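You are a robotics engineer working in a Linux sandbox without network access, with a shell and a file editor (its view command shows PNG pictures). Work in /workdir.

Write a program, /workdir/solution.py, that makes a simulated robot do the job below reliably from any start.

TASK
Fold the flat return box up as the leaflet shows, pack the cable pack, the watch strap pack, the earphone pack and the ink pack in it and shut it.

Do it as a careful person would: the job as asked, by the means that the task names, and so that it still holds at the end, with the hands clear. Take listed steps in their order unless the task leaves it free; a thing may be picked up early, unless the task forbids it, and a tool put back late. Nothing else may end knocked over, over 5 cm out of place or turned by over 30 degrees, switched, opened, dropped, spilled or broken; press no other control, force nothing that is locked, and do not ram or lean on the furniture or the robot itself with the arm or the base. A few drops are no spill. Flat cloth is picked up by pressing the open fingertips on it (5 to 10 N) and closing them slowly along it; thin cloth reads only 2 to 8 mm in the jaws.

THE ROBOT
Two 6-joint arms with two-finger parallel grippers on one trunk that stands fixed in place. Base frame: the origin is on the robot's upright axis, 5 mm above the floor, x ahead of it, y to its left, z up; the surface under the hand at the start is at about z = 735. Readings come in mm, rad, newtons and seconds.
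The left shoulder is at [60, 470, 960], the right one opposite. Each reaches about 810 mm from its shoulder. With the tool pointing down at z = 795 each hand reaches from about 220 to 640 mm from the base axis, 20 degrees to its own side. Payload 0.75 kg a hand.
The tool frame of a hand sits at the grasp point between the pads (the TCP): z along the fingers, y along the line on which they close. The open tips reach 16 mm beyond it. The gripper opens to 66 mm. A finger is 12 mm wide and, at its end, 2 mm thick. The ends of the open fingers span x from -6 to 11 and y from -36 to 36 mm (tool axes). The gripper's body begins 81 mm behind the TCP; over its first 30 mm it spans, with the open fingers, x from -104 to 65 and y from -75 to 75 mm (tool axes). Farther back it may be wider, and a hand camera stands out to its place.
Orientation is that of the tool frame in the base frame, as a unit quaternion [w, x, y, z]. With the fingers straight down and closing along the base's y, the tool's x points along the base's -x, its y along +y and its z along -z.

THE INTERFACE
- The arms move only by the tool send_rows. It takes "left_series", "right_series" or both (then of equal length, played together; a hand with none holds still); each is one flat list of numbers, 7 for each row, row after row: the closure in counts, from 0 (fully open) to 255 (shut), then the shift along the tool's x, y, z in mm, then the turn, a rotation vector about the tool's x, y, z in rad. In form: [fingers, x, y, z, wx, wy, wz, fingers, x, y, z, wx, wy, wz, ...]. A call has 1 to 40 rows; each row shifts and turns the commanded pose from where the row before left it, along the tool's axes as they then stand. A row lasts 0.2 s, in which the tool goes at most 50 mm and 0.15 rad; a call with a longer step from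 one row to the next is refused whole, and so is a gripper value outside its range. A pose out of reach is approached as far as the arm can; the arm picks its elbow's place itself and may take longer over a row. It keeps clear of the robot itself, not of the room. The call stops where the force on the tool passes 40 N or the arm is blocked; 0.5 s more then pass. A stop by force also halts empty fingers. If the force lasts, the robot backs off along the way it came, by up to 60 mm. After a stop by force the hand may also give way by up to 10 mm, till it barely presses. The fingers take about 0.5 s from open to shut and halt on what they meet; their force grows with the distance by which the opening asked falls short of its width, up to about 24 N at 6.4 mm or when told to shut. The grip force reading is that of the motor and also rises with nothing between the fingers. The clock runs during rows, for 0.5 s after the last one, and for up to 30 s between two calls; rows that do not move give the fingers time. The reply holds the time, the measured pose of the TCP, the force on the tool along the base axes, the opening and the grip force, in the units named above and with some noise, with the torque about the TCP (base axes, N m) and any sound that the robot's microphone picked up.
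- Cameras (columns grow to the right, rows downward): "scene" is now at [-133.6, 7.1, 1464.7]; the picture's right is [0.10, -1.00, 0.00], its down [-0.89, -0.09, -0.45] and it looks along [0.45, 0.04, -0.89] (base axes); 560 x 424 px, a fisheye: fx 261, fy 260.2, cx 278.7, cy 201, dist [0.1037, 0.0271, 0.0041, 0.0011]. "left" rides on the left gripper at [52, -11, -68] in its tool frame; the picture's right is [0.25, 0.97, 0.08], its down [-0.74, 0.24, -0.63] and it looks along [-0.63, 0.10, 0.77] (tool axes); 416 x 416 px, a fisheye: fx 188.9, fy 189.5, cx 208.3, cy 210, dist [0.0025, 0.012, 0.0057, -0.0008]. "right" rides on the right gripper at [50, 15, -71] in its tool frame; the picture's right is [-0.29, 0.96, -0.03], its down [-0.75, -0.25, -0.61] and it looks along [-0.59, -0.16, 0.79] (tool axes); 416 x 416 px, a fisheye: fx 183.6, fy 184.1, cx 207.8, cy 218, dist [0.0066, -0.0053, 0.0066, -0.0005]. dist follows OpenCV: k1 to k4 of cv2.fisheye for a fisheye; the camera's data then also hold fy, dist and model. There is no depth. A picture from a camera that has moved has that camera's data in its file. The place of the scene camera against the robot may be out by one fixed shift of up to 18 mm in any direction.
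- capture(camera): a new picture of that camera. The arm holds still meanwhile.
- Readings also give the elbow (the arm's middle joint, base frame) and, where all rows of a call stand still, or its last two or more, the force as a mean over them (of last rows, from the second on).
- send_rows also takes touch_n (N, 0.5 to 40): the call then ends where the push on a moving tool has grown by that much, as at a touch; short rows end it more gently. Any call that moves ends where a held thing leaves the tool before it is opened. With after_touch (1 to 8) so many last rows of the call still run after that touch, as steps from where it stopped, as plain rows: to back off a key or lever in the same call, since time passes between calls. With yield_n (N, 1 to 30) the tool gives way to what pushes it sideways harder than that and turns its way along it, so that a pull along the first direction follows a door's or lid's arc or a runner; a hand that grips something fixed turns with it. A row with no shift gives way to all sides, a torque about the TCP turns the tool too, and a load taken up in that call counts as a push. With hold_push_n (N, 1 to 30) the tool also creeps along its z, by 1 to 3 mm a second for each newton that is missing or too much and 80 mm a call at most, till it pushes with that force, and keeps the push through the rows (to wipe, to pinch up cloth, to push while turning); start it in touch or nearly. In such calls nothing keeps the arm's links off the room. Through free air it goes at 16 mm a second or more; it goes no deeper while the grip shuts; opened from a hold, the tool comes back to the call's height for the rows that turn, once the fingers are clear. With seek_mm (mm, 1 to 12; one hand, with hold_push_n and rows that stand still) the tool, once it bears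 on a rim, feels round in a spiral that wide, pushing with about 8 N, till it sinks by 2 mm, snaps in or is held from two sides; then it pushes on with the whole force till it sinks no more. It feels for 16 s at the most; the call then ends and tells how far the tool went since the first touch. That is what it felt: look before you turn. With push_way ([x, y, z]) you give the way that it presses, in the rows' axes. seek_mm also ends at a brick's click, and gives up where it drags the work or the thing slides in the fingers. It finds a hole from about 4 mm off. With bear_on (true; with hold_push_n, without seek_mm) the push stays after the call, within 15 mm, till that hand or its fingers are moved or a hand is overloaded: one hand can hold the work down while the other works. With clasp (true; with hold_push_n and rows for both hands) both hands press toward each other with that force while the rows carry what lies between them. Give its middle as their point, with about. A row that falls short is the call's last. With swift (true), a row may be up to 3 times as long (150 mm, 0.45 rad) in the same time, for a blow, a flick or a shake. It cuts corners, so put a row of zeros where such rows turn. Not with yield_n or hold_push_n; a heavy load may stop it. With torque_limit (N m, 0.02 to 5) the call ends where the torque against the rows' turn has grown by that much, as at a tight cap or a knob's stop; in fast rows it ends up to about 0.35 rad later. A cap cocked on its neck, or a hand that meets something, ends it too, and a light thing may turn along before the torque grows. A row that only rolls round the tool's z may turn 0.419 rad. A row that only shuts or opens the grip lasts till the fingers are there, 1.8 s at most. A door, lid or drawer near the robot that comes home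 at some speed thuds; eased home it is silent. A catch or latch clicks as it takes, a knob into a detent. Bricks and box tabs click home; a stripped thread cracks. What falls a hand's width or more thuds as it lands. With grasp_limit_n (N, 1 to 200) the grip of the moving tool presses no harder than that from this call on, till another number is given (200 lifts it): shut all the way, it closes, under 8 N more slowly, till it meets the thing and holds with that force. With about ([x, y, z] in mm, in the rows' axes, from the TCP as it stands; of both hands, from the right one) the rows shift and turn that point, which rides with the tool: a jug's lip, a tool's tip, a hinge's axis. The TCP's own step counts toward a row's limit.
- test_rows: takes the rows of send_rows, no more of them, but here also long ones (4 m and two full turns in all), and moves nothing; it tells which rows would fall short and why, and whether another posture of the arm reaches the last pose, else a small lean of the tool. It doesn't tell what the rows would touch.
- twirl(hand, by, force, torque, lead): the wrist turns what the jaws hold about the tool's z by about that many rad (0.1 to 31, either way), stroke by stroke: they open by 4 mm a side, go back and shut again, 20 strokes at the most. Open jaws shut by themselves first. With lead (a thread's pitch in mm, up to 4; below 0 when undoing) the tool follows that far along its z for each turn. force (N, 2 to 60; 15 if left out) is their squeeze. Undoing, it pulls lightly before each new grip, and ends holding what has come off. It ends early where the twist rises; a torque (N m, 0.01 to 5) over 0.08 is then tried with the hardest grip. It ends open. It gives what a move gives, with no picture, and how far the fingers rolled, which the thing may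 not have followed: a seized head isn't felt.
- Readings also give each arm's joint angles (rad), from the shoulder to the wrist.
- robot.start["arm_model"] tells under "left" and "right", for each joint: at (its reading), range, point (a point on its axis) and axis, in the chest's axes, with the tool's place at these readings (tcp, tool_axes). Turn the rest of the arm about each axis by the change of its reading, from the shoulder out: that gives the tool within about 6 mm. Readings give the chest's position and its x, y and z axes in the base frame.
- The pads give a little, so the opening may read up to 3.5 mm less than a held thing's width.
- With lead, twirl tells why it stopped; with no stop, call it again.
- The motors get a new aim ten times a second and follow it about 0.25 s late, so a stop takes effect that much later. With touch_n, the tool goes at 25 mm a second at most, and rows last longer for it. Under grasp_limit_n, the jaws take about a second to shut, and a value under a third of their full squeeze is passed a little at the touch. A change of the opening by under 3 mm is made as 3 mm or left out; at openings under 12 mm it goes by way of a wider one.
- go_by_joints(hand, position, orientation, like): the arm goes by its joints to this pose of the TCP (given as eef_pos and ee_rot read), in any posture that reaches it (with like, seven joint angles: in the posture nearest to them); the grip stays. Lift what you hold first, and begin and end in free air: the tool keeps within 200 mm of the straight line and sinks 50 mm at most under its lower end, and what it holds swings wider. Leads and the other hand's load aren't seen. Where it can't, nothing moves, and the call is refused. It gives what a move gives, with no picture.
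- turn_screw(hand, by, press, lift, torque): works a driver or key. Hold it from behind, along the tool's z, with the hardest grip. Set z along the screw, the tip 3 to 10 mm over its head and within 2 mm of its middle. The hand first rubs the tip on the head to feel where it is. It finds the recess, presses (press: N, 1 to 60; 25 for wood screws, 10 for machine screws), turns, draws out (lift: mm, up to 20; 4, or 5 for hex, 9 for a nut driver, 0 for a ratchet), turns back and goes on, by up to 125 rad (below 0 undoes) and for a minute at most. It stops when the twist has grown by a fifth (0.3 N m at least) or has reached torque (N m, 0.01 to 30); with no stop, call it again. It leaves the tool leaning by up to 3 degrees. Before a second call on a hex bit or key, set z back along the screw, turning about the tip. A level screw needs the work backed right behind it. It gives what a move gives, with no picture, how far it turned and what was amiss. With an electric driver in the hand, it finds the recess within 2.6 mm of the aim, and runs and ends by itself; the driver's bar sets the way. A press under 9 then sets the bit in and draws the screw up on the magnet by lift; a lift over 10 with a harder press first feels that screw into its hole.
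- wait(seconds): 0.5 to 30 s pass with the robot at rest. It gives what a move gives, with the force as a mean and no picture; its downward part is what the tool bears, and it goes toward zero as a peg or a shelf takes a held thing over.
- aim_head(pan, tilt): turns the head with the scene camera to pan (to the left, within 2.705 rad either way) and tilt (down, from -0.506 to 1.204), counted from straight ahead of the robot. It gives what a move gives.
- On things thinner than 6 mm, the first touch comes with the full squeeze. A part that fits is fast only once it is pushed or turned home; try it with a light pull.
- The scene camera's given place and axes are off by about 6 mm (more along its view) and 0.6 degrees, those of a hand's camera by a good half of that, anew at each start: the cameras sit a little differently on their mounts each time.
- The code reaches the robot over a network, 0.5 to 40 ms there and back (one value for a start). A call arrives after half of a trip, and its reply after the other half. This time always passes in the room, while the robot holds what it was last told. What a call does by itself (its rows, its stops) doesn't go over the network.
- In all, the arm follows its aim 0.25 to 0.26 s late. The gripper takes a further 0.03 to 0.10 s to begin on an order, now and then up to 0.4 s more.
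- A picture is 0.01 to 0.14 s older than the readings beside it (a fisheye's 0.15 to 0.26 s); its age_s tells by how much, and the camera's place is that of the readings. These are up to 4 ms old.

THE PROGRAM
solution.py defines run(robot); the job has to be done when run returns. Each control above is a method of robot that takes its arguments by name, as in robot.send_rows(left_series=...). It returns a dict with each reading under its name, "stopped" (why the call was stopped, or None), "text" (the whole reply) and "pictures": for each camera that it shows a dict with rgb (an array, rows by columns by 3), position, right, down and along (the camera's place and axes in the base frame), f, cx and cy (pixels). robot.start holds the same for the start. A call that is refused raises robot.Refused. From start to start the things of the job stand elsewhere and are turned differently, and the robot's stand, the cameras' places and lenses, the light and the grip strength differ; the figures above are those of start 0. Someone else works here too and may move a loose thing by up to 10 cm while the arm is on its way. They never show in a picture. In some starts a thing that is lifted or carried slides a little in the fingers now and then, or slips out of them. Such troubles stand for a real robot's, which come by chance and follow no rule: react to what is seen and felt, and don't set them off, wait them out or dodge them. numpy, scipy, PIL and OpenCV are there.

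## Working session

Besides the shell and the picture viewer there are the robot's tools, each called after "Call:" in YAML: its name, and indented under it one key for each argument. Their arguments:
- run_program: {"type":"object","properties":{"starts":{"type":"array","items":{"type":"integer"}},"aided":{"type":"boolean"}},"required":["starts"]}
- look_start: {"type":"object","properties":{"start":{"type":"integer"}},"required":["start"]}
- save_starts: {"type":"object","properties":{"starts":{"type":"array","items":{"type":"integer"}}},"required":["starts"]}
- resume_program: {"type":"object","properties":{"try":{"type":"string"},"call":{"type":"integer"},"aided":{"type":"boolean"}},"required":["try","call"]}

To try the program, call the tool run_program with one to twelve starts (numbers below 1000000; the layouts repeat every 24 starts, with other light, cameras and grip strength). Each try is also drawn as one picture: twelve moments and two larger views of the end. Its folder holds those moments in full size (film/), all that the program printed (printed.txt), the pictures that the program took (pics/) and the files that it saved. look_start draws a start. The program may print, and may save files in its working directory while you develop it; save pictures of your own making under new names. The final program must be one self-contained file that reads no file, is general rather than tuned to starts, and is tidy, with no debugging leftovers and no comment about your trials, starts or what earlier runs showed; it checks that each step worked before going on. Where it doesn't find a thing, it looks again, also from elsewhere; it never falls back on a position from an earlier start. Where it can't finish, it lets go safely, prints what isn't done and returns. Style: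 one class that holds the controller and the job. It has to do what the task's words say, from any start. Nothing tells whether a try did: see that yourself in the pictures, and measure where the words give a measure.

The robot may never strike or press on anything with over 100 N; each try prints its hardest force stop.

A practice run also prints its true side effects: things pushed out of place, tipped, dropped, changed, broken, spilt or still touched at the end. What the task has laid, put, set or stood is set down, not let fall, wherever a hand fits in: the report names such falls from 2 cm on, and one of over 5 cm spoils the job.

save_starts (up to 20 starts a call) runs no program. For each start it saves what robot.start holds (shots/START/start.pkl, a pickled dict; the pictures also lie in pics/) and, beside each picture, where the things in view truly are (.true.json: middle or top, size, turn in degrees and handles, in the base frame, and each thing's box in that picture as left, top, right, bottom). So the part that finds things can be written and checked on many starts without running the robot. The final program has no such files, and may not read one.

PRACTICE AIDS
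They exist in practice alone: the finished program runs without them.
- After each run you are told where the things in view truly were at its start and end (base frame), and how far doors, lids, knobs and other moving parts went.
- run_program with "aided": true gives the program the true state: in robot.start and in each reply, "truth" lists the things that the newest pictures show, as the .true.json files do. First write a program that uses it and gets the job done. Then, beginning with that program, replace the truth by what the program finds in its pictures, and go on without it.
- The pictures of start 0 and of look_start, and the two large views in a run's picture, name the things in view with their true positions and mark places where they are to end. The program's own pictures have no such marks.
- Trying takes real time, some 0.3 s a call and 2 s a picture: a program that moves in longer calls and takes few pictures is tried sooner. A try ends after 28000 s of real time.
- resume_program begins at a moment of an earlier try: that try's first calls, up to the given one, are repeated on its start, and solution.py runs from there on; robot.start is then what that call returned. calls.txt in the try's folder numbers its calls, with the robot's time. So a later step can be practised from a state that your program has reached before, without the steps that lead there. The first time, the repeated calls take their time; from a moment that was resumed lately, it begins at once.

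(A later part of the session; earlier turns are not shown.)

```bash
cd /workdir && cat src/3*.py
```

```text
    # ---------------------------------------------------------------- ways to handle card

    def let_go(self, hand):
        """Stops pushing, opens a little and draws the fingers back; a stop also ends the left hand's push, so that is renewed."""
        self.go(hand, Aim(*self.pose(hand), min(WIDE, self.gap(hand) + 16)), rest=1, grasp_limit_n=200, pressing=True)
        self.go(hand, self.shifted(hand, 5 * UP - 50 * self.aim[hand].axes[:, 2]), pressing=True)
        if self.aim[LEFT].force.any():
            self.go(LEFT, self.aim[LEFT]._replace(force=.9 * self.aim[LEFT].force), pressing=True)

    def bend(self, name, least, usual, step, tries=3, others=(), focus=None):
        """Repeats a step, more boldly each time, until a fold is seen to rest at `least` or more.

        The step leaves this fold at about `usual`, and `others` holds further folds that it changes.
        """
        for attempt in range(tries):
            if self.fold(name) >= least:
                return
            expected = {name: usual, **dict(others)}
            try:
                step(attempt)
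            except self.troubles as trouble:
                print(f"{name}: {trouble}")
                self.let_go(RIGHT)
                expected = {panel: self.fold(panel) for panel in expected}
            self.survey(expected, PANELS[name].hinge * (0, .5, 0) if focus is None else focus)
        require(self.fold(name) >= least - 4, f"the {name} doesn't stay folded")

    def lean_away(self, point, lean):
        """Tool axes in the box frame with which the left hand leans out of the right hand's way."""
        def ease(axes):
            return self.ease(LEFT, [self.at(point + height * UP, axes) for height in (0, 60)])

        ways = [vec(cos(angle), sin(angle), 0) @ self.heading() for angle in (90, 80, 70)]
        return max([leaning(sign * way, lean * way) for way in ways for sign in (1, -1)], key=ease)

    def hold_down(self, point, lean, push):
        """The shut left hand pins the box to the table."""
        self.park(RIGHT)
        axes = self.lean_away(point, lean)
        self.fly(LEFT, self.at(point + 10 * UP, axes), height=95)
        self.go(LEFT, self.at(point, axes), self.at(point, axes, force=-push * UP), step=4)

    def haul(self, grasp, site):
        """The aims that slide the box to a site (x, y, yaw), so timed that the lid sweeps clear of the tray."""
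        shift, swing = vec(*site[:2], self.state[BOX_Z] + 2) - self.origin(), site[2] - self.state[BOX_YAW]
        return [Aim(self.origin() + shift * np.clip([1.6 * part, 1.6 * part - .6 * (shift[1] > 0), 1], 0, 1)
                    + turn(UP, swing * part) @ (grasp.tip - self.origin()), turn(UP, swing * part) @ grasp.axes, 0)
                for part in np.linspace(0, 1, 11)]

    def slide(self, site):
        """Takes the box to a site by the wall that the right hand holds."""
        aims = self.haul(self.aim[RIGHT], site)
        self.go(RIGHT, *aims, aims[-1]._replace(tip=aims[-1].tip - 3 * UP, force=-3 * UP), step=15, holding=1)
        self.state[[BOX_X, BOX_Y, BOX_YAW]] = site

    def carry(self, site, *walls):
        """Brings the box to a site by the handiest of some walls, given as points to grip."""
        for _ in range(4):
            if norm(self.origin()[:2] - site[:2]) < 12 and abs(self.state[BOX_YAW] - site[2]) < 7:
                return
            stage = (*site[:2], self.state[BOX_YAW] + np.clip(site[2] - self.state[BOX_YAW], -125, 125))
            grasps = [self.at(wall, leaning(sign * wall * (1, 1, 0)), 32) for wall in walls for sign in (1, -1)]
            grasp = max(grasps, key=lambda aim: self.ease(RIGHT, self.haul(aim, stage)))
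            try:
                self.fly(RIGHT, grasp, *self.haul(grasp, stage))
                require(self.grip(RIGHT, 0) > 1, "the wall isn't in the fingers")
                self.slide(stage)
                self.grip(RIGHT, 30)
            except self.troubles as trouble:
                print(f"moving the box: {trouble}")
                self.let_go(RIGHT)
            self.survey()
        require(norm(self.origin()[:2] - site[:2]) < 30, "the box can't be moved")

    def pinch_up(self, hinge, out, length, attempt):
        """Starts a flat panel: one finger pins the card just behind the hinge, the other rolls the panel up by its edge."""
        def pinned(lean, push, gap, ask=None, shift=ZERO):
            return self.at(foot + shift, leaning(out, lean * out), gap, -1, ask, -push * (UP + .1 * out))

        behind, shut = (5, 6.5, 3.5)[attempt % 3], length - 10
        span, foot = length + behind, hinge - behind * out + CARD * UP
        self.fly(RIGHT, pinned(1.5, 0, span + 13, shift=4 * UP - 6 * out), pinned(-20, 0, span), pinned(-46, 0, span))
        self.play({RIGHT: [pinned(1.5, push, span + 13, shift=-6 * out) for push in (0, 6, 12)]
                   + [pinned(1.5, 12, span + wider, shift=-(3 + wider / 4) * out) for wider in (8, 4, 0, 0)]})
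        foot = self.fingertip(RIGHT, -out)
        self.go(RIGHT, pinned(7, 9, span), rest=1)
        level = np.clip(bearing(span, foot[2] - self.fingertip(RIGHT, out)[2]), 1.5, 6)
        self.go(RIGHT, pinned(level, 22, span))
        firm = 22 + np.clip(25 - self.reply["right_contact_force"][2], 0, 12)
        self.play({RIGHT: [pinned(level, firm, span, ask) for ask in (span, shut, shut)]}, grasp_limit_n=10)
        foot[:2], span = self.fingertip(RIGHT, -out)[:2], self.gap(RIGHT)
        require(span > length - 4, "its edge isn't in the fingers")
        self.play({RIGHT: [pinned(lean, np.interp(lean, (-46, -22, -12), (20, 22, firm)), span - 1, shut)
                           for lean in np.linspace(level - 2, -46, 18)]})
        held = self.gap(RIGHT) > shut + 2.5
        self.play({RIGHT: [pinned(-40, 18, span - 1, shut), pinned(-34, 16, span - 1, shut), pinned(-28, 12, span + 4),
                           pinned(-28, 6, span + 4), pinned(-28, 0, span + 4)]})
        self.grip(RIGHT, span + 4, grasp_limit_n=200)
        require(held, "it slipped from the fingers")

    def crimp(self, hinge, out, length, start, end, push=20):
        """Overbends a panel that stands at an angle: one finger pins the card, the other closes over the panel."""
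        def contact(angle, reach=length):
            return vec(behind + reach * cos(angle) + 1.5 * sin(angle), reach * sin(angle) - 1.5 * cos(angle) - 1.5)

        def lean_for(angle):
            lean = bearing(*contact(angle)) - np.degrees(np.arcsin(min(1, contact(start)[1] / norm(contact(angle)))))
            if start > 55:
                return min(38, max(lean, .6 * (angle - start)), bearing(*contact(angle, .6 * length)) if angle > 100 else 90)
            return lean if angle <= 110 else np.interp(angle, (110, 160), (lean_for(110), 46))

        def closed(angle, force, squeeze, lift=0):
            lean, (x, z) = lean_for(angle), contact(angle)
            gap = x * cos(lean) + z * sin(lean) if angle < 90 + lean else (x * sin(angle) - z * cos(angle)) / sin(angle - lean)
            gap = min(WIDE, gap - min(0, squeeze))
            return self.at(hinge - out * behind + UP * (CARD + lift), leaning(out, -lean * out), gap, -1,
                           gap - max(0, squeeze), -force * UP)

        behind = min(46, 63 - length * cos(start) - 1.5 * sin(start))
        rest = (.62 if end > 100 else .55) * end - 5
        forth = [closed(angle, push, 2.5) for angle in np.linspace(start, end, int((end - start) / 6) + 2)]
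        back = [closed(angle, .8 * push, 1) for angle in np.linspace(end, rest, int((end - rest) / 8) + 1)[1:]]
        self.fly(RIGHT, closed(start, 0, -6, 4), *forth)
        self.play({RIGHT: [closed(start, force, -6) for force in (0, 5, 12, push, push)] + forth})
        if end > 140:
            self.pause(12)
        self.play({RIGHT: back + [closed(rest, 8, -5), closed(rest, 0, -5)]})

    def swing(self, grasp, start, end, rest, opening, seconds=4):
        """Takes a panel by its faces, turns it past where it is to rest, and lets it go there.

        `grasp(angle, gap, back)` is the aim at an angle of the panel, drawn back along the fingers.
        """
        forth = [grasp(angle, 0, 0) for angle in np.linspace(start, end, 12)]
        self.fly(RIGHT, grasp(start, opening, 38), *forth)
        self.go(RIGHT, grasp(start, opening, 0), step=10)
        require(1 < self.grip(RIGHT, 0) < 4, "the card isn't in the fingers")
        self.go(RIGHT, *forth)
        self.pause(seconds)
        require(self.gap(RIGHT) > 1, "the card slipped from the fingers")
        self.go(RIGHT, *[grasp(angle, 0, 0) for angle in np.linspace(end, rest, 5)])
        self.grip(RIGHT, 28)
        self.go(RIGHT, grasp(rest, 28, 60), step=20)

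    # ---------------------------------------------------------------- folding

    def handiness(self, side, shift=ZERO):
        """How freely the right arm would fold a side if the blank were shifted."""
        out = MIRROR[side] * EX
        aims = [self.at(out * reach + shift @ self.heading(), leaning(out, out * lean), 54, -1)
                for reach, lean in ((78, 6), (78, -20), (78, -40), (45, -44))]
        return self.ease(RIGHT, aligned(aims, self.way_round(RIGHT, aims)))

    def draw_near(self, side):
        """Draws the blank over the table under the open fingertips if the arm hardly gets at a side."""
        if self.handiness(side) > .11:
            return
        outline = self.outline(self.state, ZERO)
        least, most = np.minimum(0, FREE_TABLE[0] - outline.min(0)), np.maximum(0, FREE_TABLE[1] - outline.max(0))
        shift = max(grid(200, 25).reshape(-1, 3).clip(least, most),
                    key=lambda shift: min(.2, self.handiness(side, shift)) - norm(shift) / 4000)
        if norm(shift) > 10:
            start = self.at(vec(0, 24, 2.5), leaning(EY), WIDE)
            end = start._replace(tip=start.tip + shift)
            self.fly(RIGHT, start._replace(tip=start.tip + 8 * UP), end)
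            self.go(RIGHT, start, *[aim._replace(force=5 * unit(shift) - 12 * UP) for aim in (start, end)], end, step=6)
            self.state[BOX_X:BOX_YAW] += shift
            self.survey()

    def fold_side(self, side):
        def start(attempt):
            self.draw_near(side)
            self.pinch_up(out * SIDE_X, out, 45, attempt)

        def overbend(end):
            self.draw_near(side)
            self.crimp(out * SIDE_X, out, 45, min(70, self.fold(name)), end)

        name, out = f"{side} side", MIRROR[side] * EX
        self.bend(name, 12, 20, start, 6)
        self.bend(name, 34, 43, lambda attempt: overbend(86))
        self.bend(name, 58, 72, lambda attempt: overbend(135))
        self.bend(name, 82, 88, lambda attempt: overbend(150 + 6 * attempt),
                  others={f"{side} front ear": -10, f"{side} back ear": -10})

    def fold_sides(self):
        first, second = sorted(HANDS, key=self.handiness, reverse=True)
        self.fold_side(first)
        self.carry(SIDES_SITE, vec(MIRROR[first] * 87, 0, 25))
        self.fold_side(second)

    def fold_ear(self, side, end):
        def grasp(angle, gap, back):
            wall = self.fold(f"{side} side")
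            up, way = rising(wall, out), cos(angle) * ahead + sin(angle) * rising(wall + 90, out)
            point = out * SIDE_X + ahead * EAR_Y + CARD / 2 * UP + up * (30 + back) + way * (40 if end == "front" else 37)
            return self.at(point, tool(-up, np.cross(up, way)), gap)

        name, out = f"{side} {end} ear", MIRROR[side] * EX
        ahead = PANELS[name].out
        self.bend(name, 83, 89, lambda attempt: self.swing(grasp, self.fold(name), 153 + 7 * attempt, 90, 40, 5))

    def raise_front_wall(self):
        """Slips a finger under the lifted inner wall, takes the front wall behind it by its faces and turns it up."""
        def under(y, z, lean, gap=22):
            return self.at(vec(0, y, z), leaning(-EY, -lean * EY), gap, 1)

        def raised(angle, gap=0, back=0, push=0):
            return self.at(beyond(-EY, (38 + back, angle)), leaning(-EY, (angle - 90) * EY), gap, force=-push * UP)

        deep = [under(-144, 15, 52), under(-142, 25, 62), under(-108, 25, 62), under(-108, 27, 62, 6)]
        forth = [raised(angle, push=3) for angle in (40, 55, 70, 85)]
        self.fly(RIGHT, under(-171, 6, 45, 32), *deep, *forth)
        self.go(RIGHT, under(-166, 3, 45, 32), under(-146, 3, 45, 28), *deep, step=5)
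        require(self.grip(RIGHT, 0) > 1, "the card isn't in the fingers")
        self.go(RIGHT, *forth, raised(65), raised(45), step=6)
        self.grip(RIGHT, 28)
        self.go(RIGHT, raised(45, 28, 72), step=15)

    def bend_inner_wall(self):
        def grasp(angle, gap, back):
            wall, top = self.fold("front wall"), self.fold("front wall") + self.fold("wall top")
            return self.at(beyond(-EY, (WALL, wall), (WALL_TOP, top), (18 + back, top + angle)),
                           leaning(-EY, (top + angle - 90) * EY), gap)

        self.swing(grasp, self.fold("inner wall"), 90, 45, 36, 1)

    def roll_inner_wall(self):
        """One finger backs the front wall while the other rolls the inner wall over the ears and down against it."""
        def straddled(wall, top, inner, push=0, clear=1.5, squeeze=0):
            point = beyond(-EY, (WALL, wall), (WALL_TOP, wall + top), (30, wall + top + inner), (-clear, wall + top + inner + 90))
            rise = max(0, point[2] - 20)
            run = max(point[1] + WALL_Y + (1.5 + 18.5 * cos(wall)) / sin(wall), .84 * rise)
            gap = np.hypot(run, rise)
            return self.at(point, leaning(-EY, -bearing(run, rise) * EY), min(gap, WIDE), -1, gap - squeeze, push * EY)

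        start = vec(*map(self.fold, FRONT), 0)
        upright = vec(90, *np.maximum(start[1:3], (8, 54)), 4)
        over = [straddled(*stage) for stage in np.linspace(start, upright, 8)]
        down = [straddled(*stage, squeeze=2) for stage in np.linspace(upright, (90, 58, 122, 1), 12)]
        near = straddled(*start, clear=10)
        self.fly(RIGHT, near._replace(tip=near.tip - 25 * near.axes[:, 2]), *over, *down)
        self.go(RIGHT, near, *over, step=6, rest=1)
        self.go(RIGHT, *down, step=3)
        require(self.grip(RIGHT, 0) > 6.5, "the walls aren't in the fingers")
        self.go(RIGHT, *[self.at(vec(x, -65.7, z), leaning(EY), 12) for x, z in ((0, 21), (0, 12), (35, 12))], step=4, rest=1)
        require(6.5 < self.grip(RIGHT, 0) < 10.5, "the inner wall doesn't lie against the front wall")
        self.expect(FRONT, (90, 60, 120))

    def press_tabs_home(self):
        """The left hand presses on the double wall while the right eases its grip, so that its tabs snap in."""
        def pressed(x, height, push=0, gap=0):
            return self.at(vec(x, -63, height), leaning(EX, -45 * EX), gap, force=-push * UP)

        self.grip(RIGHT, 12)
        self.grip(RIGHT, 0)
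        self.fly(LEFT, pressed(-110, 110), pressed(-66, 45))
        self.glance(LEFT, SCENE)
        self.go(LEFT, pressed(-66, 60), step=15)
        self.settle(LEFT)
        self.go(LEFT, pressed(-66, 53), pressed(-66, 51, 10), step=4)
        self.heard = ""
        for push, squeeze in ((20, 13), (24, 10), (26, 8), (28, 6), (28, 5), (28, 4), (30, 3)):
            self.go(LEFT, pressed(-66, 50, push), pressing=True)
            self.grip(RIGHT, 0, grasp_limit_n=squeeze)
            if "click" in self.heard:
                self.grip(RIGHT, 18)
                self.pause(6)
                break
        self.grip(RIGHT, self.aim[RIGHT].gap, grasp_limit_n=200)
        self.go(LEFT, pressed(-66, 50), rest=2)
        self.go(LEFT, pressed(-68, 60, gap=12), pressed(-110, 90, gap=12))
        self.park(LEFT)
        self.grip(RIGHT, 30)
        require("click" in self.heard, "its tabs don't snap in")

    def fold_front(self):
        def lock(attempt):
            if attempt:
                self.park(LEFT)
                self.carry(FRONT_SITE, *sides)
                self.hold_down(vec(-20, 140, 2.5), 42, 16)
                if self.fold("wall top") > 60:
                    self.expect(FRONT, SPRUNG_BACK)
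                self.survey({name: self.fold(name) for name in FRONT})
            try:
                self.roll_inner_wall()
                self.park(LEFT)
                self.slide(LATCH_SITE)
                self.press_tabs_home()
            finally:
                self.expect(FRONT, SPRUNG_BACK)

        sides = vec(87, 0, 25), vec(-87, 0, 25)
        self.carry(FRONT_SITE, *sides)
        self.hold_down(vec(-20, 140, 2.5), 42, 16)
        self.survey()
        for side in HANDS:
            self.fold_ear(side, "front")
        self.bend("inner wall", 8, 16, lambda attempt: self.pinch_up(-117.5 * EY, -EY, 46.5, attempt), 6)
        self.bend("front wall", 28, 42, lambda attempt: self.raise_front_wall(), others={"inner wall": 9})
        self.bend("inner wall", 30, 44, lambda attempt: self.bend_inner_wall(), others={"front wall": 42})
        self.bend("front wall", 83, 90, lock, others={"wall top": 85, "inner wall": 95})

    def raise_back_wall(self, end):
        """Tips the box by its front wall onto its back wall, which stays flat on the table with the lid."""
        def tipped(angle, gap=0, push=0):
            tilt = turn(EX, -angle)
            return self.at(beyond(EY) + tilt @ (vec(0, -65.7, 14) - beyond(EY)), tilt @ leaning(EY), gap, force=-push * UP)

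        forth = [tipped(angle, 0, 2) for angle in np.linspace(0, end, 9)]
        self.fly(RIGHT, tipped(0, 36), *forth)
        require(self.grip(RIGHT, 0) > 6, "the front wall isn't in the fingers")
        self.go(RIGHT, *forth, step=12, holding=4)
        self.pause(8)
        self.go(RIGHT, *map(tipped, np.linspace(end, 0, 9)), step=14, holding=4)
        self.grip(RIGHT, 30)

    def fold_wing(self, side):
        """Bends a wing up in the fingers, then squeezes it flat onto the lid so that it springs back square."""
        def frame(reach):
            wall, lid = self.fold("back wall"), self.fold("lid")
            return lid_point(wall, lid, reach) + out * LID_X, rising(wall + lid), rising(wall + lid + 90)

        def grasp(angle, gap, back):
            hinge, up, inward = frame(94)
            way = out * cos(angle) + inward * sin(angle)
            fingers = up * cos(12) + way * sin(12)
            return self.at(hinge + 25 * way + back * fingers, tool(-fingers, np.cross(up, way)), gap)

        def squeezed(angle, sunk=0, back=0, ask=None):
            hinge, up, inward = frame(91)
            lean = 45
            for _ in range(5):
                under = vec(-22, -1.5 - 6 * cos(lean))
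                span = vec(32 * cos(angle) + 1.5 * sin(angle) + 6 * sin(lean), 32 * sin(angle) - 1.5 * cos(angle) - 6 * cos(lean)) - under
                lean = min(90, bearing(*span))
            return self.at(hinge + out * under[0] + inward * (under[1] - sunk) + up * back,
                           tool(-up, out * cos(lean) + inward * sin(lean)), norm(span), -1, ask)

        def squeeze(attempt):
            forth = [squeezed(angle, -5) for angle in np.linspace(45, 175, 10)]
            self.fly(RIGHT, squeezed(30, 8, 85), *forth)
            self.go(RIGHT, squeezed(30, 8), step=15)
            self.go(RIGHT, *forth, squeezed(175, -5, ask=0), step=5, rest=3 + 15 * attempt)
            self.go(RIGHT, *map(squeezed, range(160, 59, -20)), squeezed(50, 8), step=6)
            self.go(RIGHT, squeezed(50, 8, 90), step=20)

        name, out = f"{side} wing", MIRROR[side] * EX
        self.bend(name, 40, 60, lambda attempt: self.swing(grasp, self.fold(name), 118, 66, 46))
        self.bend(name, 83, 90, squeeze)

    def fold_flap(self):
        """The flap has to keep some spring, for only its rub on the front wall keeps the lid shut."""
        def grasp(angle, gap, back):
            wall, lid = np.interp(angle, (70, 125), (self.fold("back wall"), 25)), self.fold("lid")
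            way = rising(wall + lid + angle)
            return self.at(lid_point(wall, lid, LID) + (20 + back) * way, tool(-way, np.cross(EX, way)), gap)

        self.bend("flap", 55, 70, lambda attempt: self.swing(grasp, self.fold("flap"), 125, 70, 50))

    def fold_back(self):
        self.carry(BACK_SITE, vec(0, -65.7, 25))
        self.hold_down(vec(0, -65.7, 48), 45, 16)
        self.survey()
        for side in HANDS:
            self.fold_ear(side, "back")
        self.park(LEFT)
        self.bend("back wall", 30, 39, lambda attempt: self.raise_back_wall(86))
        self.hold_down(vec(0, 15, 2.5), 42, 22)
        self.survey(focus=100 * EY)
        for side in HANDS:
            self.fold_wing(side)
        self.fold_flap()
        self.park(LEFT)
```

```bash
cd /workdir && cat src/0*.py src/1*.py
```

```text
"""Folds the flat return box, puts the four packs in it and shuts it.

Lengths are mm, forces N, joint angles rad and all other angles degrees.
The box frame lies under the middle of the base: x to the right side, y to the lid, z up.
"""
import re
from collections import namedtuple
from contextlib import suppress

import cv2
import numpy as np
from scipy.ndimage import map_coordinates
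from scipy.spatial.transform import Rotation

RIGHT, LEFT, SCENE = "right", "left", "scene"
HANDS = (RIGHT, LEFT)
MIRROR = {RIGHT: 1, LEFT: -1}
EX, EY, UP = np.eye(3)
ZERO = np.zeros(3)

# The gripper: fingertips beyond the TCP, widest opening, and points of its body from the fingertips.
TIP, WIDE = 16.0, 66.0
BODY = np.array([(0, 0, 0), (0, 0, -50), (-104, 20, -105), (-104, -20, -105), (70, 0, -90),
                 (0, 75, -97), (0, -75, -97), (0, 0, -150), (0, 0, -216)], float)
CAMERA = np.array([50, 0, -87.0])
JOINTS = [0, 1, 3, 4, 5, 6]
STIFFNESS = np.array([70, 320, 227, 25, 130, 10.0])  # N m / rad
FRICTION = np.array([2.5, 9.5, 9.5, 5, 3, 3.5]) / 1000  # rad by which a joint trails its command

# What a hand is to do: the point between its fingertips, its axes, its opening and its push.
Aim = namedtuple("Aim", "tip axes gap force", defaults=(ZERO,))
Panel = namedtuple("Panel", "parent hinge out outline")

CARD = 3.0
SIDE_X, WALL_Y, EAR_Y, LID_X = 86.5, 69.0, 65.6, 82.2
WALL, WALL_TOP, LID = 45.2, 6.5, 127.8


def cut_blank():
    """The panels of the flat blank, each after the panel that it is hinged on."""
    def whole(half):
        return half + [(-x, y) for x, y in half[::-1]]

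    panels = {
        "base": (None, (0, 0), (0, 1), whole([(86.5, -69), (86.5, 69)])),
        "front wall": ("base", (0, -69), (0, -1), whole([(87.7, -114.2), (87.7, -69)])),
        "wall top": ("front wall", (0, -114.2), (0, -1), whole([(83.5, -120.7), (83.5, -114.2)])),
        "inner wall": ("wall top", (0, -120.7), (0, -1), whole(
            [(31, -165.3), (33, -168.3), (62, -168.3), (64, -165.3), (80.5, -165.3), (83.2, -120.7)])),
        "back wall": ("base", (0, 69), (0, 1), whole([(86.5, 69), (86.5, 114.2)])),
        "lid": ("back wall", (0, 114.2), (0, 1), whole([(82.2, 114.2), (82.2, 242)])),
        "flap": ("lid", (0, 242), (0, 1), whole([(77.5, 242), (65.3, 279)])),
    }
    pairs = {
        "side": ("base", (86.5, 0), (1, 0), [(86.5, -65.6), (131.5, -65.6), (131.5, 65.6), (86.5, 65.6)]),
        "front ear": ("side", (110, -65.6), (0, -1),
                      [(89.3, -65.6), (89.3, -125.4), (120.3, -125.4), (129.6, -106), (129.7, -65.6)]),
        "back ear": ("side", (110, 65.6), (0, 1),
                     [(129.7, 65.6), (129.6, 98.5), (120.3, 118.3), (89.3, 118.3), (89.3, 65.6)]),
        "wing": ("lid", (82.2, 180), (1, 0), [(82.2, 120), (90, 123), (97, 127.5), (103, 134),
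                                              (111.3, 146), (119, 161), (119, 221), (82.2, 235.5)]),
    }
    for name, (parent, hinge, out, outline) in pairs.items():
        for side, sign in MIRROR.items():
            flip = np.array([sign, 1])
            panels[f"{side} {name}"] = (f"{side} side" if parent == "side" else parent,
                                        hinge * flip, out * flip, (outline * flip)[::sign])
    return {name: Panel(parent, np.r_[hinge, CARD / 2], np.r_[out, 0.0], np.array(outline, float))
            for name, (parent, hinge, out, outline) in panels.items()}


PANELS = cut_blank()
NAMES = list(PANELS)
FRONT, SPRUNG_BACK = ("front wall", "wall top", "inner wall"), (52, 38, 71)

# The estimate that all pictures refine. For an arm: joint offsets, shift and tilt of its base,
# shift and turn of its camera. Then the scene camera's shift and turn, the box and its folds.
SLOTS = {RIGHT: slice(0, 17), LEFT: slice(17, 34), SCENE: slice(34, 40)}
BOX_X, BOX_Y, BOX_Z, BOX_YAW = range(40, 44)
FOLD = {name: 44 + i for i, name in enumerate(NAMES[1:])}
ARM_DOUBT = [.03, .02, .02, .06, .04, .06, 5, 5, 2, .008, .008, 2.5, 2.5, 2.5, .004, .004, .004]
FIRST_DOUBT = 2 * ARM_DOUBT + [10] * 3 + [.008] * 3 + [30, 30, 15, 10] + [.2] * len(FOLD)
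DRIFT = {BOX_X: 8, BOX_Y: 8, BOX_YAW: 3}

# Places in the base frame: the middle of the right arm's part of the table, where the hands wait,
# and where the box is put (x, y, yaw) so that the arms reach the part that is folded next.
TABLE, TABLE_Z = (400, -260), 738
PARKED = {RIGHT: (340, -470, 960), LEFT: (300, 270, 960)}
SIDES_SITE, FRONT_SITE, LATCH_SITE, BACK_SITE = (345, -295, -52), (365, -305, 10), (340, -190, -95), (322, -148, -168)
FREE_TABLE, RELAY = ((165, -520, 0), (630, 20, 2000)), (330, 0)

TRAY, TRAY_HEIGHT, TRAY_FLOOR = (183, 245), 12, 4
GRIP_HEIGHT, HOVER = 8, 68

# A pack's colour is log(red / green) and log(green / blue), counted from grey; GREY is counted from the card.
Pack = namedtuple("Pack", "name colour size corner")
GREY = (-.15, -.27)
PACKS = (Pack("cable pack", (-.9, .6), (36, 67), (-1, 1)), Pack("watch strap pack", (.5, .9), (32, 71), (1, -1)),
         Pack("earphone pack", (-.5, -.55), (42, 52), (1, 1)), Pack("ink pack", (.37, -.68), (38, 53), (-1, -1)))


def vec(*values):
    return np.array(values, float)


def norm(v):
    return np.linalg.norm(v, axis=-1)


def unit(v):
    return v / (norm(v)[..., None] + 1e-12)


def sin(angle):
    return np.sin(np.radians(angle))


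def cos(angle):
    return np.cos(np.radians(angle))


def bearing(x, y):
    return np.degrees(np.arctan2(y, x))


def wrap(angle, period=360):
    return (angle + period / 2) % period - period / 2


def rotation(vector):
    return cv2.Rodrigues(np.asarray(vector, float))[0]


def rotation_vector(matrix):
    return Rotation.from_matrix(matrix).as_rotvec()


def turn(axis, angle):
    return rotation(axis * np.radians(angle))


def tool(along, closing):
    """Tool axes from the way that the fingers point and the line on which they close."""
    z = unit(along)
    y = unit(closing - z * (z @ closing))
    return np.c_[np.cross(y, z), y, z]


def leaning(closing, lean=ZERO):
    """Tool axes with the fingers down and the gripper leaning along `lean` by its length in degrees."""
    return tool(-unit(lean) * sin(norm(lean)) - UP * cos(norm(lean)), closing)


def flipped(aim):
    return aim._replace(axes=aim.axes * (-1, -1, 1))


def aligned(aims, last):
    """The aims, each with the gripper the same way round as in the one before."""
    result = []
    for aim in aims:
        last = aim if np.sum((aim.axes * last.axes)[:, :2]) > 0 else flipped(aim)
        result.append(last)
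    return result


def rising(angle, out=EY):
    return out * cos(angle) + UP * sin(angle)


def beyond(out, *links):
    """The end of a chain of panels (length, angle to the table) on the front or the back of the base."""
    return out * WALL_Y + CARD / 2 * UP + sum(length * rising(angle, out) for length, angle in links)


def lid_point(wall, lid, reach, inward=0):
    return beyond(EY, (WALL, wall), (reach, wall + lid), (inward, wall + lid + 90))


def grid(reach, step):
    """Level points around the origin, as an image."""
    ticks = np.arange(-reach, reach + 1, step, dtype=float)
    return np.stack(np.meshgrid(ticks, ticks, [0.], indexing="ij"), -1)[:, :, 0]


def project(picture, points):
    """Pixels of points that are given in the axes of a fisheye camera."""
    radius = np.hypot(points[..., 0], points[..., 1]) + 1e-9
    angle = np.arctan2(radius, points[..., 2])
    scale = angle * np.polyval([*picture["dist"][::-1], 1], angle ** 2) / radius
    return points[..., :2] * scale[..., None] * (picture["f"], picture["fy"]) + (picture["cx"], picture["cy"])


def sample(image, pixels):
    return map_coordinates(image, [pixels[..., 1], pixels[..., 0]], order=1)


def climb(score, start, spreads):
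    """Searches some slots of a vector for the best score near its start, in ever smaller strides."""
    values, best = start, score(start)
    for stride in (2, 1, .5, .25):
        for _ in range(6):
            before = best
            for slot, spread in spreads.items():
                for sign in (1, -1):
                    trial = values.copy()
                    trial[slot] += sign * stride * spread
                    value = score(trial) - sum(((trial[k] - start[k]) / spreads[k]) ** 2 for k in spreads)
                    if value > best:
                        values, best = trial, value
                        break
            if best == before:
                break
    return values


def border(block, margin=0, along=(-.4, -.3, -.2, -.1, 0, .1, .2, .3, .4)):
    """Points along the four sides of a level rectangle (x, y, z, yaw, width, length)."""
    points = vec(*[turn(UP, side) @ (.5, part, 0) for side in (0, 90, 180, 270) for part in along])
    return block[:3] + points * (block[4] + 2 * margin, block[5] + 2 * margin, 0) @ turn(UP, block[3]).T


def find_rectangle(level, places, size, margin):
    """The rectangle of about some size around which a map falls off most, and by how much on each side."""
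    def cells(block, out):
        return (border(block, out) - places[0, 0])[:, 1::-1] / step

    def drops(block, out):
        return (sample(level, cells(block, -out)) - sample(level, cells(block, out))).reshape(4, -1).mean(1)

    def stretched(change):
        ahead, behind = change[:2], change[2:4]
        return block + np.r_[turn(UP, block[3])[:, :2] @ (ahead - behind) / 2, change[4], ahead + behind]

    step = norm(places[0, 1] - places[0, 0])
    half = int((norm(size) / 2 + 2 * margin) / step)
    found = []
    for yaw in range(0, 180, 5):
        block, kernel = vec(*places[half, half], yaw, *size), np.zeros((2 * half + 1, 2 * half + 1))
        for sign in (1, -1):
            np.add.at(kernel.T, tuple(np.int32(cells(block, -sign * margin) + .5).T), sign)
        fit = cv2.filter2D(level, -1, kernel)[half:-half, half:-half]
        found.append((fit.max(), vec(*places[half:-half, half:-half].reshape(-1, 3)[fit.argmax()], yaw, *size)))
    block = max(found, key=lambda pair: pair[0])[1]
    for out in (.65 * margin, .35 * margin):
        block = stretched(climb(lambda trial: 150 * drops(stretched(trial), out).mean(), np.zeros(5),
                                dict(enumerate(4 * [.8 * margin] + [3]))))
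    return block, drops(block, margin / 2)


def require(condition, complaint):
    if not condition:
        raise RuntimeError(complaint)


class BoxPacker:
    """The controller of both arms, what the cameras know of the box, and the job."""

    def __init__(self, robot):
        self.robot = robot
        self.reply = robot.start
        self.state = np.zeros(len(FIRST_DOUBT))
        self.state[BOX_Z] = TABLE_Z
        self.doubt = np.diag(np.square(FIRST_DOUBT))
        self.troubles = RuntimeError, robot.Refused
        self.hues, self.faces, self.heard, self.tray = {}, {}, "", None
        self.measure_arms()
        self.trace_outlines()
        self.lead = {hand: np.zeros((2, 6)) for hand in HANDS}
        self.way = {hand: np.zeros(6) for hand in HANDS}
        self.wanted = {hand: self.joints(hand) for hand in HANDS}
        self.driven = dict(self.wanted)
        self.aim = {hand: Aim(*self.pose(hand), WIDE) for hand in HANDS}
        self.command = {hand: self.reading(hand) for hand in HANDS}
    # ---------------------------------------------------------------- kinematics

    def measure_arms(self):
        models = self.reply["arm_model"]
        self.shoulder = {hand: np.add(models[hand]["point"][1], self.reply["chest position"]) for hand in HANDS}
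        model = models[RIGHT]
        upper, fore, hand = np.diff([model["point"][i] for i in (1, 3, 5)] + [model["tcp"]], axis=0)
        self.links = norm(upper), norm(fore), norm(hand) + TIP
        self.crank = np.arccos(unit(upper)[2]) - model["at"][1]
        self.limits = np.array(model["range"])[JOINTS]

    def chain(self, hand, q):
        """Fingertip, tool axes, and a point and the axis of each joint, for an arm without errors."""
        sign = MIRROR[hand]
        plane = rotation(UP * sign * q[0])
        fore = plane @ rotation(EY * (q[1] + q[2])) @ rotation(UP * sign * q[3])
        axes = fore @ rotation(EY * q[4]) @ rotation(UP * sign * q[5])
        shoulder = self.shoulder[hand]
        elbow = shoulder + self.links[0] * plane @ vec(np.sin(q[1] + self.crank), 0, np.cos(q[1] + self.crank))
        wrist = elbow + self.links[1] * fore[:, 2]
        return (wrist + self.links[2] * axes[:, 2], axes, np.array([shoulder, shoulder, elbow, wrist, wrist, wrist]),
                np.array([sign * UP, plane[:, 1], plane[:, 1], sign * fore[:, 2], fore[:, 1], sign * axes[:, 2]]))

    def forward(self, hand, q, errors):
        """Where the fingertips and the tool axes truly are at these joint readings."""
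        tip, axes = self.chain(hand, q + errors[:6])[:2]
        tilt = rotation([*errors[9:11], 0])
        return self.shoulder[hand] + errors[6:9] + tilt @ (tip - self.shoulder[hand]), tilt @ axes

    def inverse(self, hand, aim):
        """The joint readings at which the hand truly meets an aim; out of reach, the arm is straight."""
        errors, sign = self.state[SLOTS[hand]], MIRROR[hand]
        upper, fore, length = self.links
        tilt = rotation([*errors[9:11], 0])
        axes = tilt.T @ aim.axes
        wrist = tilt.T @ (aim.tip - self.shoulder[hand] - errors[6:9]) - length * axes[:, 2]
        swing = np.arctan2(wrist[1], wrist[0])
        bend = np.arccos(np.clip((wrist @ wrist - upper ** 2 - fore ** 2) / (2 * upper * fore), -1, 1))
        pitch = np.arccos(unit(wrist)[2]) - np.arctan2(fore * np.sin(bend), upper + fore * np.cos(bend))
        rest = (rotation(UP * swing) @ rotation(EY * (pitch + bend))).T @ axes
        return vec(sign * swing, pitch - self.crank, bend + self.crank, sign * np.arctan2(rest[1, 2], rest[0, 2]),
                   np.arccos(np.clip(rest[2, 2], -1, 1)), sign * np.arctan2(rest[2, 1], -rest[2, 0])) - errors[:6]

    def reading(self, hand):
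        w, x, y, z = self.reply[f"{hand}_ee_rot"]
        axes = Rotation.from_quat([x, y, z, w]).as_matrix()
        return Aim(self.reply[f"{hand}_eef_pos"] + TIP * axes[:, 2], axes, self.gap(hand))

    def gap(self, hand):
        return self.reply[f"{hand}_finger_gap"]

    def joints(self, hand):
        """The joint readings, refined by the finer reading of the tool's place."""
        q = np.array(self.reply[f"{hand}_joint angles"])[JOINTS]
        tip, axes, points, ways = self.chain(hand, q)
        tcp = tip - TIP * axes[:, 2]
        slope = np.cross(ways, tcp - points)
        return q + np.linalg.solve(slope @ slope.T + 180 ** 2 * np.eye(6), slope @ (self.reply[f"{hand}_eef_pos"] - tcp))

    def pose(self, hand):
        return self.forward(hand, self.joints(hand), self.state[SLOTS[hand]])

    def ease(self, hand, aims):
        """How freely an arm passes through some aims; below zero it doesn't."""
        q = np.unwrap([self.inverse(hand, aim) for aim in aims], axis=0)
        body = np.array([aim.tip + BODY @ aim.axes.T for aim in aims])
        other = self.aim[LEFT if hand == RIGHT else RIGHT]
        apart = norm(body[:, :, None] - (other.tip + BODY @ other.axes.T))
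        margins = [self.limits[:, 1] - q - .03, q - self.limits[:, 0] - .03, (q[:, 2] - .45) / 2,
                   np.minimum(q[:, 4] - .25, (2.1 - np.abs(q[:, 3])) / 4),
                   (norm(body[:, -1, :2] - self.shoulder[hand][:2]) - 170) / 200,
                   np.maximum(body[..., 0] - 165, body[..., 2] - 865) / 150, (apart - 60) / 300]
        return min(.3, *(np.min(margin) for margin in margins)) - .005 * np.abs(q[:, 5]).max()

    def way_round(self, hand, aims):
        """The first of some aims, with the gripper that way round in which the arm passes them all best."""
        return max((aims[0], flipped(aims[0])), key=lambda first: self.ease(hand, aligned(aims, first)))

    # ---------------------------------------------------------------- motion

    def call(self, control, **arguments):
        reply = getattr(self.robot, control)(**arguments)
        if "time_s" in reply:
            self.reply = reply
        self.heard += "".join(re.findall("heard:(.*)", reply["text"]))
        return reply

    def compensate(self, hand, aim):
        """The command under which the soft joints come to rest at an aim and press with its force."""
        q = self.inverse(hand, aim)
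        require(np.abs(q - self.wanted[hand]).max() < 1.2, f"the {hand} wrist would have to flip")
        tip, axes, points, ways = self.chain(hand, q)
        torque = np.cross(ways, tip - points) @ aim.force / 1000
        masses = .81 * points[2] + .6 * points[3] + .6 * (tip - 116 * axes[:, 2]) - 2.01 * points[1]
        load = 9.81e-3 * norm(masses[:2]) - torque[1]
        back, ahead = self.lead[hand] + [-FRICTION, FRICTION]
        back[1] -= max(0, .0028 * load - FRICTION[1])
        driven = q + torque / STIFFNESS
        self.way[hand] = np.clip(self.way[hand] + (driven - self.driven[hand]) / .001, -1, 1)
        self.wanted[hand], self.driven[hand], self.aim[hand] = q, driven, aim
        lead = back + (ahead - back) * (self.way[hand] + 1) / 2
        return Aim(*self.chain(hand, np.clip(driven + lead, *(self.limits + (.005, -.005)).T))[:2], aim.gap)

    @staticmethod
    def steps_needed(start, end, step, swing):
        angle = norm(rotation_vector(start.axes.T @ end.axes))
        return int(max(norm(end.tip - start.tip) / step, angle / swing, norm(end.force - start.force) / 8.5)) + 1

    @staticmethod
    def between(start, end, count):
        swing = rotation_vector(start.axes.T @ end.axes)
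        return [Aim(start.tip + (end.tip - start.tip) * part, start.axes @ rotation(swing * part),
                    start.gap + (end.gap - start.gap) * part, start.force + (end.force - start.force) * part)
                for part in np.arange(1, count + 1) / count]

    def line(self, hand, aims, step=8):
        """A row of aims, at most `step` apart, from the hand's last aim through the given ones."""
        path = [self.aim[hand]]
        for aim in aligned(aims, path[0]):
            path += self.between(path[-1], aim, self.steps_needed(path[-1], aim, step, .11))
        return path[1:]

    def series(self, hand, commands):
        numbers = []
        for new in commands:
            old, self.command[hand] = self.command[hand], new
            shift = old.axes.T @ (new.tip - old.tip - TIP * (new.axes - old.axes)[:, 2])
            numbers += [np.clip(255 * (1 - new.gap / WIDE), 0, 255), *shift, *rotation_vector(old.axes.T @ new.axes)]
        return [float(number) for number in numbers]

    def anchor(self, hand):
        """Commands an arm to where it is, for a pose out of reach leaves its command unknown."""
        with suppress(self.robot.Refused):
            self.call("go_by_joints", hand=hand, position=self.reply[f"{hand}_eef_pos"],
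                      orientation=self.reply[f"{hand}_ee_rot"], like=self.reply[f"{hand}_joint angles"])

    def send(self, todo, holding, pushing, options):
        """Sends rows of commands, and tells what kept the hands from ending them, if anything.

        Card that gives way in the jaws stops a call like a lost load, so the rows are taken up again,
        unless the opening is now less than that of what the hand was `holding`.
        A hand that is `pushing` down on purpose and is stopped by force goes on more lightly.
        """
        stops = 0
        while all(todo.values()):
            rows = {hand: [self.command[hand]] for hand in todo}
            for commands in zip(*todo.values()):
                pairs = list(zip(rows.values(), commands))
                parts = max(self.steps_needed(done[-1], new, 46, .148) for done, new in pairs)
                for done, new in pairs:
                    done += self.between(done[-1], new, parts)
            reply = self.call("send_rows", **options,
                              **{f"{hand}_series": self.series(hand, rows[hand][1:41]) for hand in rows})
            if not reply["stopped"] and "out of reach" not in reply["text"]:
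                todo = {hand: rows[hand][41:] for hand in rows}
                continue
            for hand in () if reply["stopped"] else HANDS:
                self.anchor(hand)
            row = re.search(r"row (\d+)", reply["text"])
            todo = {hand: done[int(row[1]) + 1 if row else 41:] or done[-1:] for hand, done in rows.items()}
            todo = {hand: todo.get(hand, [self.command[hand]] * max(map(len, todo.values()))) for hand in HANDS}
            self.command = {hand: self.reading(hand)._replace(gap=todo[hand][0].gap) for hand in HANDS}
            overloaded = [hand for hand in pushing if f"({hand} hand): the force" in reply["text"]]
            for hand in overloaded:
                todo[hand] = [command._replace(tip=command.tip + 2.5 * UP) for command in todo[hand]]
            if reply["stopped"] and not overloaded and "left the tool" not in reply["text"]:
                return "a hand ran into something"
            if any(self.gap(hand) < least for hand, least in holding.items()):
                return "it slipped from the fingers"
            stops += 1 + len(overloaded)
            if stops > 7:
                return "a hand doesn't get where it should"
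        return None

    def play(self, paths, holding=-1, pressing=False, **options):
        """Plays a path of aims for one hand or both; only `pressing` may end short of it."""
        count = max(map(len, paths.values()))
        todo = {hand: [self.compensate(hand, aim) for aim in aligned(path + path[-1:] * count, self.aim[hand])[:count]]
                for hand, path in paths.items()}
        pushing = [hand for hand in HANDS if any(aim.force[2] < -10 for aim in paths.get(hand, [self.aim[hand]]))]
        complaint = self.send(todo, dict.fromkeys(paths, holding), pushing, options)
        if complaint or any(norm(self.pose(hand)[0] - self.aim[hand].tip) > 30 for hand in paths):
            for hand in paths:
                self.wanted[hand], self.aim[hand] = self.joints(hand), Aim(*self.pose(hand), self.command[hand].gap)
            require(pressing, complaint or "a hand is held back")

    def go(self, hand, *aims, step=8, rest=0, **options):
        path = self.line(hand, aims, step)
        self.play({hand: path + path[-1:] * rest}, **options)

    def shifted(self, hand, shift):
        aim = self.aim[hand]
        return Aim(aim.tip + shift, aim.axes, aim.gap)

    def grip(self, hand, gap, **options):
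        self.go(hand, self.aim[hand]._replace(gap=gap), rest=1, **options)
        return self.gap(hand)

    def settle(self, hand, tolerance=1.0):
        """In free air: learns by how much the joints trail their commands, and makes up for it."""
        for _ in range(2):
            if norm(self.pose(hand)[0] - self.aim[hand].tip) < tolerance:
                return
            short = np.clip(self.wanted[hand] - self.joints(hand), -.015, .015)
            way = self.way[hand]
            self.lead[hand] += (.65 + .15 * np.outer((-1, 1), np.sign(way))) * short * (np.abs(way) > .9)
            self.lead[hand] = np.clip(self.lead[hand], -.02, .02)
            self.way[hand] = np.where(np.abs(short) > .001, np.sign(short), way)
            self.go(hand, self.aim[hand])

    def travel(self, hand, aim, height=None):
        """Rises above the box, swings across by the joints and comes straight down on an aim."""
        start = self.shifted(hand, ZERO)
        level = self.state[BOX_Z] + (height or max(90, self.box_height() + 45))
        first, last = (end._replace(tip=vec(*end.tip[:2], max(end.tip[2], level))) for end in (start, aim))
        path = self.line(hand, [start, self.shifted(hand, 4 * UP), first], 25) if start.tip[2] < level else [start]
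        q0, q1 = self.inverse(hand, first), self.inverse(hand, last)
        for q in np.linspace(q0, q1, int(np.max(np.abs(q1 - q0) / [.07, .07, .09, .1, .1, .13])) + 2)[1:]:
            tip, axes = self.forward(hand, q, self.state[SLOTS[hand]])
            path.append(Aim(vec(*tip[:2], max(tip[2], level)), axes, aim.gap))
        return path + self.between(last, aim, self.steps_needed(last, aim, 15, .11))

    def fly(self, hand, aim, *later, height=None, **options):
        """Travels to an aim, the way round that suits the later aims too."""
        first = self.way_round(hand, [aim, *later])
        require(self.ease(hand, aligned([aim, *later], first)) > -.1, f"the {hand} arm doesn't reach there")
        self.play({hand: self.travel(hand, first, height)}, **options)
        self.settle(hand)

    def park(self, *hands):
        paths = {hand: self.travel(hand, Aim(vec(*PARKED[hand]), leaning(EY), self.aim[hand].gap))
                 for hand in hands if norm(self.aim[hand].tip - PARKED[hand]) > 1}
        if paths:
            self.play(paths)

    def pause(self, seconds):
        self.call("wait", seconds=seconds)

    # ---------------------------------------------------------------- the box frame

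    def origin(self):
        return self.state[BOX_X:BOX_YAW]

    def heading(self):
        return turn(UP, self.state[BOX_YAW])

    def place(self, point):
        return self.origin() + self.heading() @ point

    def fold(self, name):
        return self.state[FOLD[name]]

    def expect(self, names, angles):
        self.state[[FOLD[name] for name in names]] = angles

    def at(self, point, axes, gap=0., finger=0, ask=None, force=ZERO):
        """An aim in the box frame: the fingertip on the tool's +y or -y side, or their middle, at a point.

        The fingers are expected to stand `gap` apart; with `ask` they are told another opening, to squeeze.
        """
        return Aim(self.place(point - axes[:, 1] * finger * gap / 2), self.heading() @ axes,
                   gap if ask is None else ask, self.heading() @ force)

    def fingertip(self, hand, side=ZERO):
        """Where the fingertip on that side is in the box frame."""
        tip, axes = self.pose(hand)
        closing = axes[:, 1] @ self.heading()
        return (tip - self.origin()) @ self.heading() + closing * np.sign(closing @ side) * self.gap(hand) / 2
```

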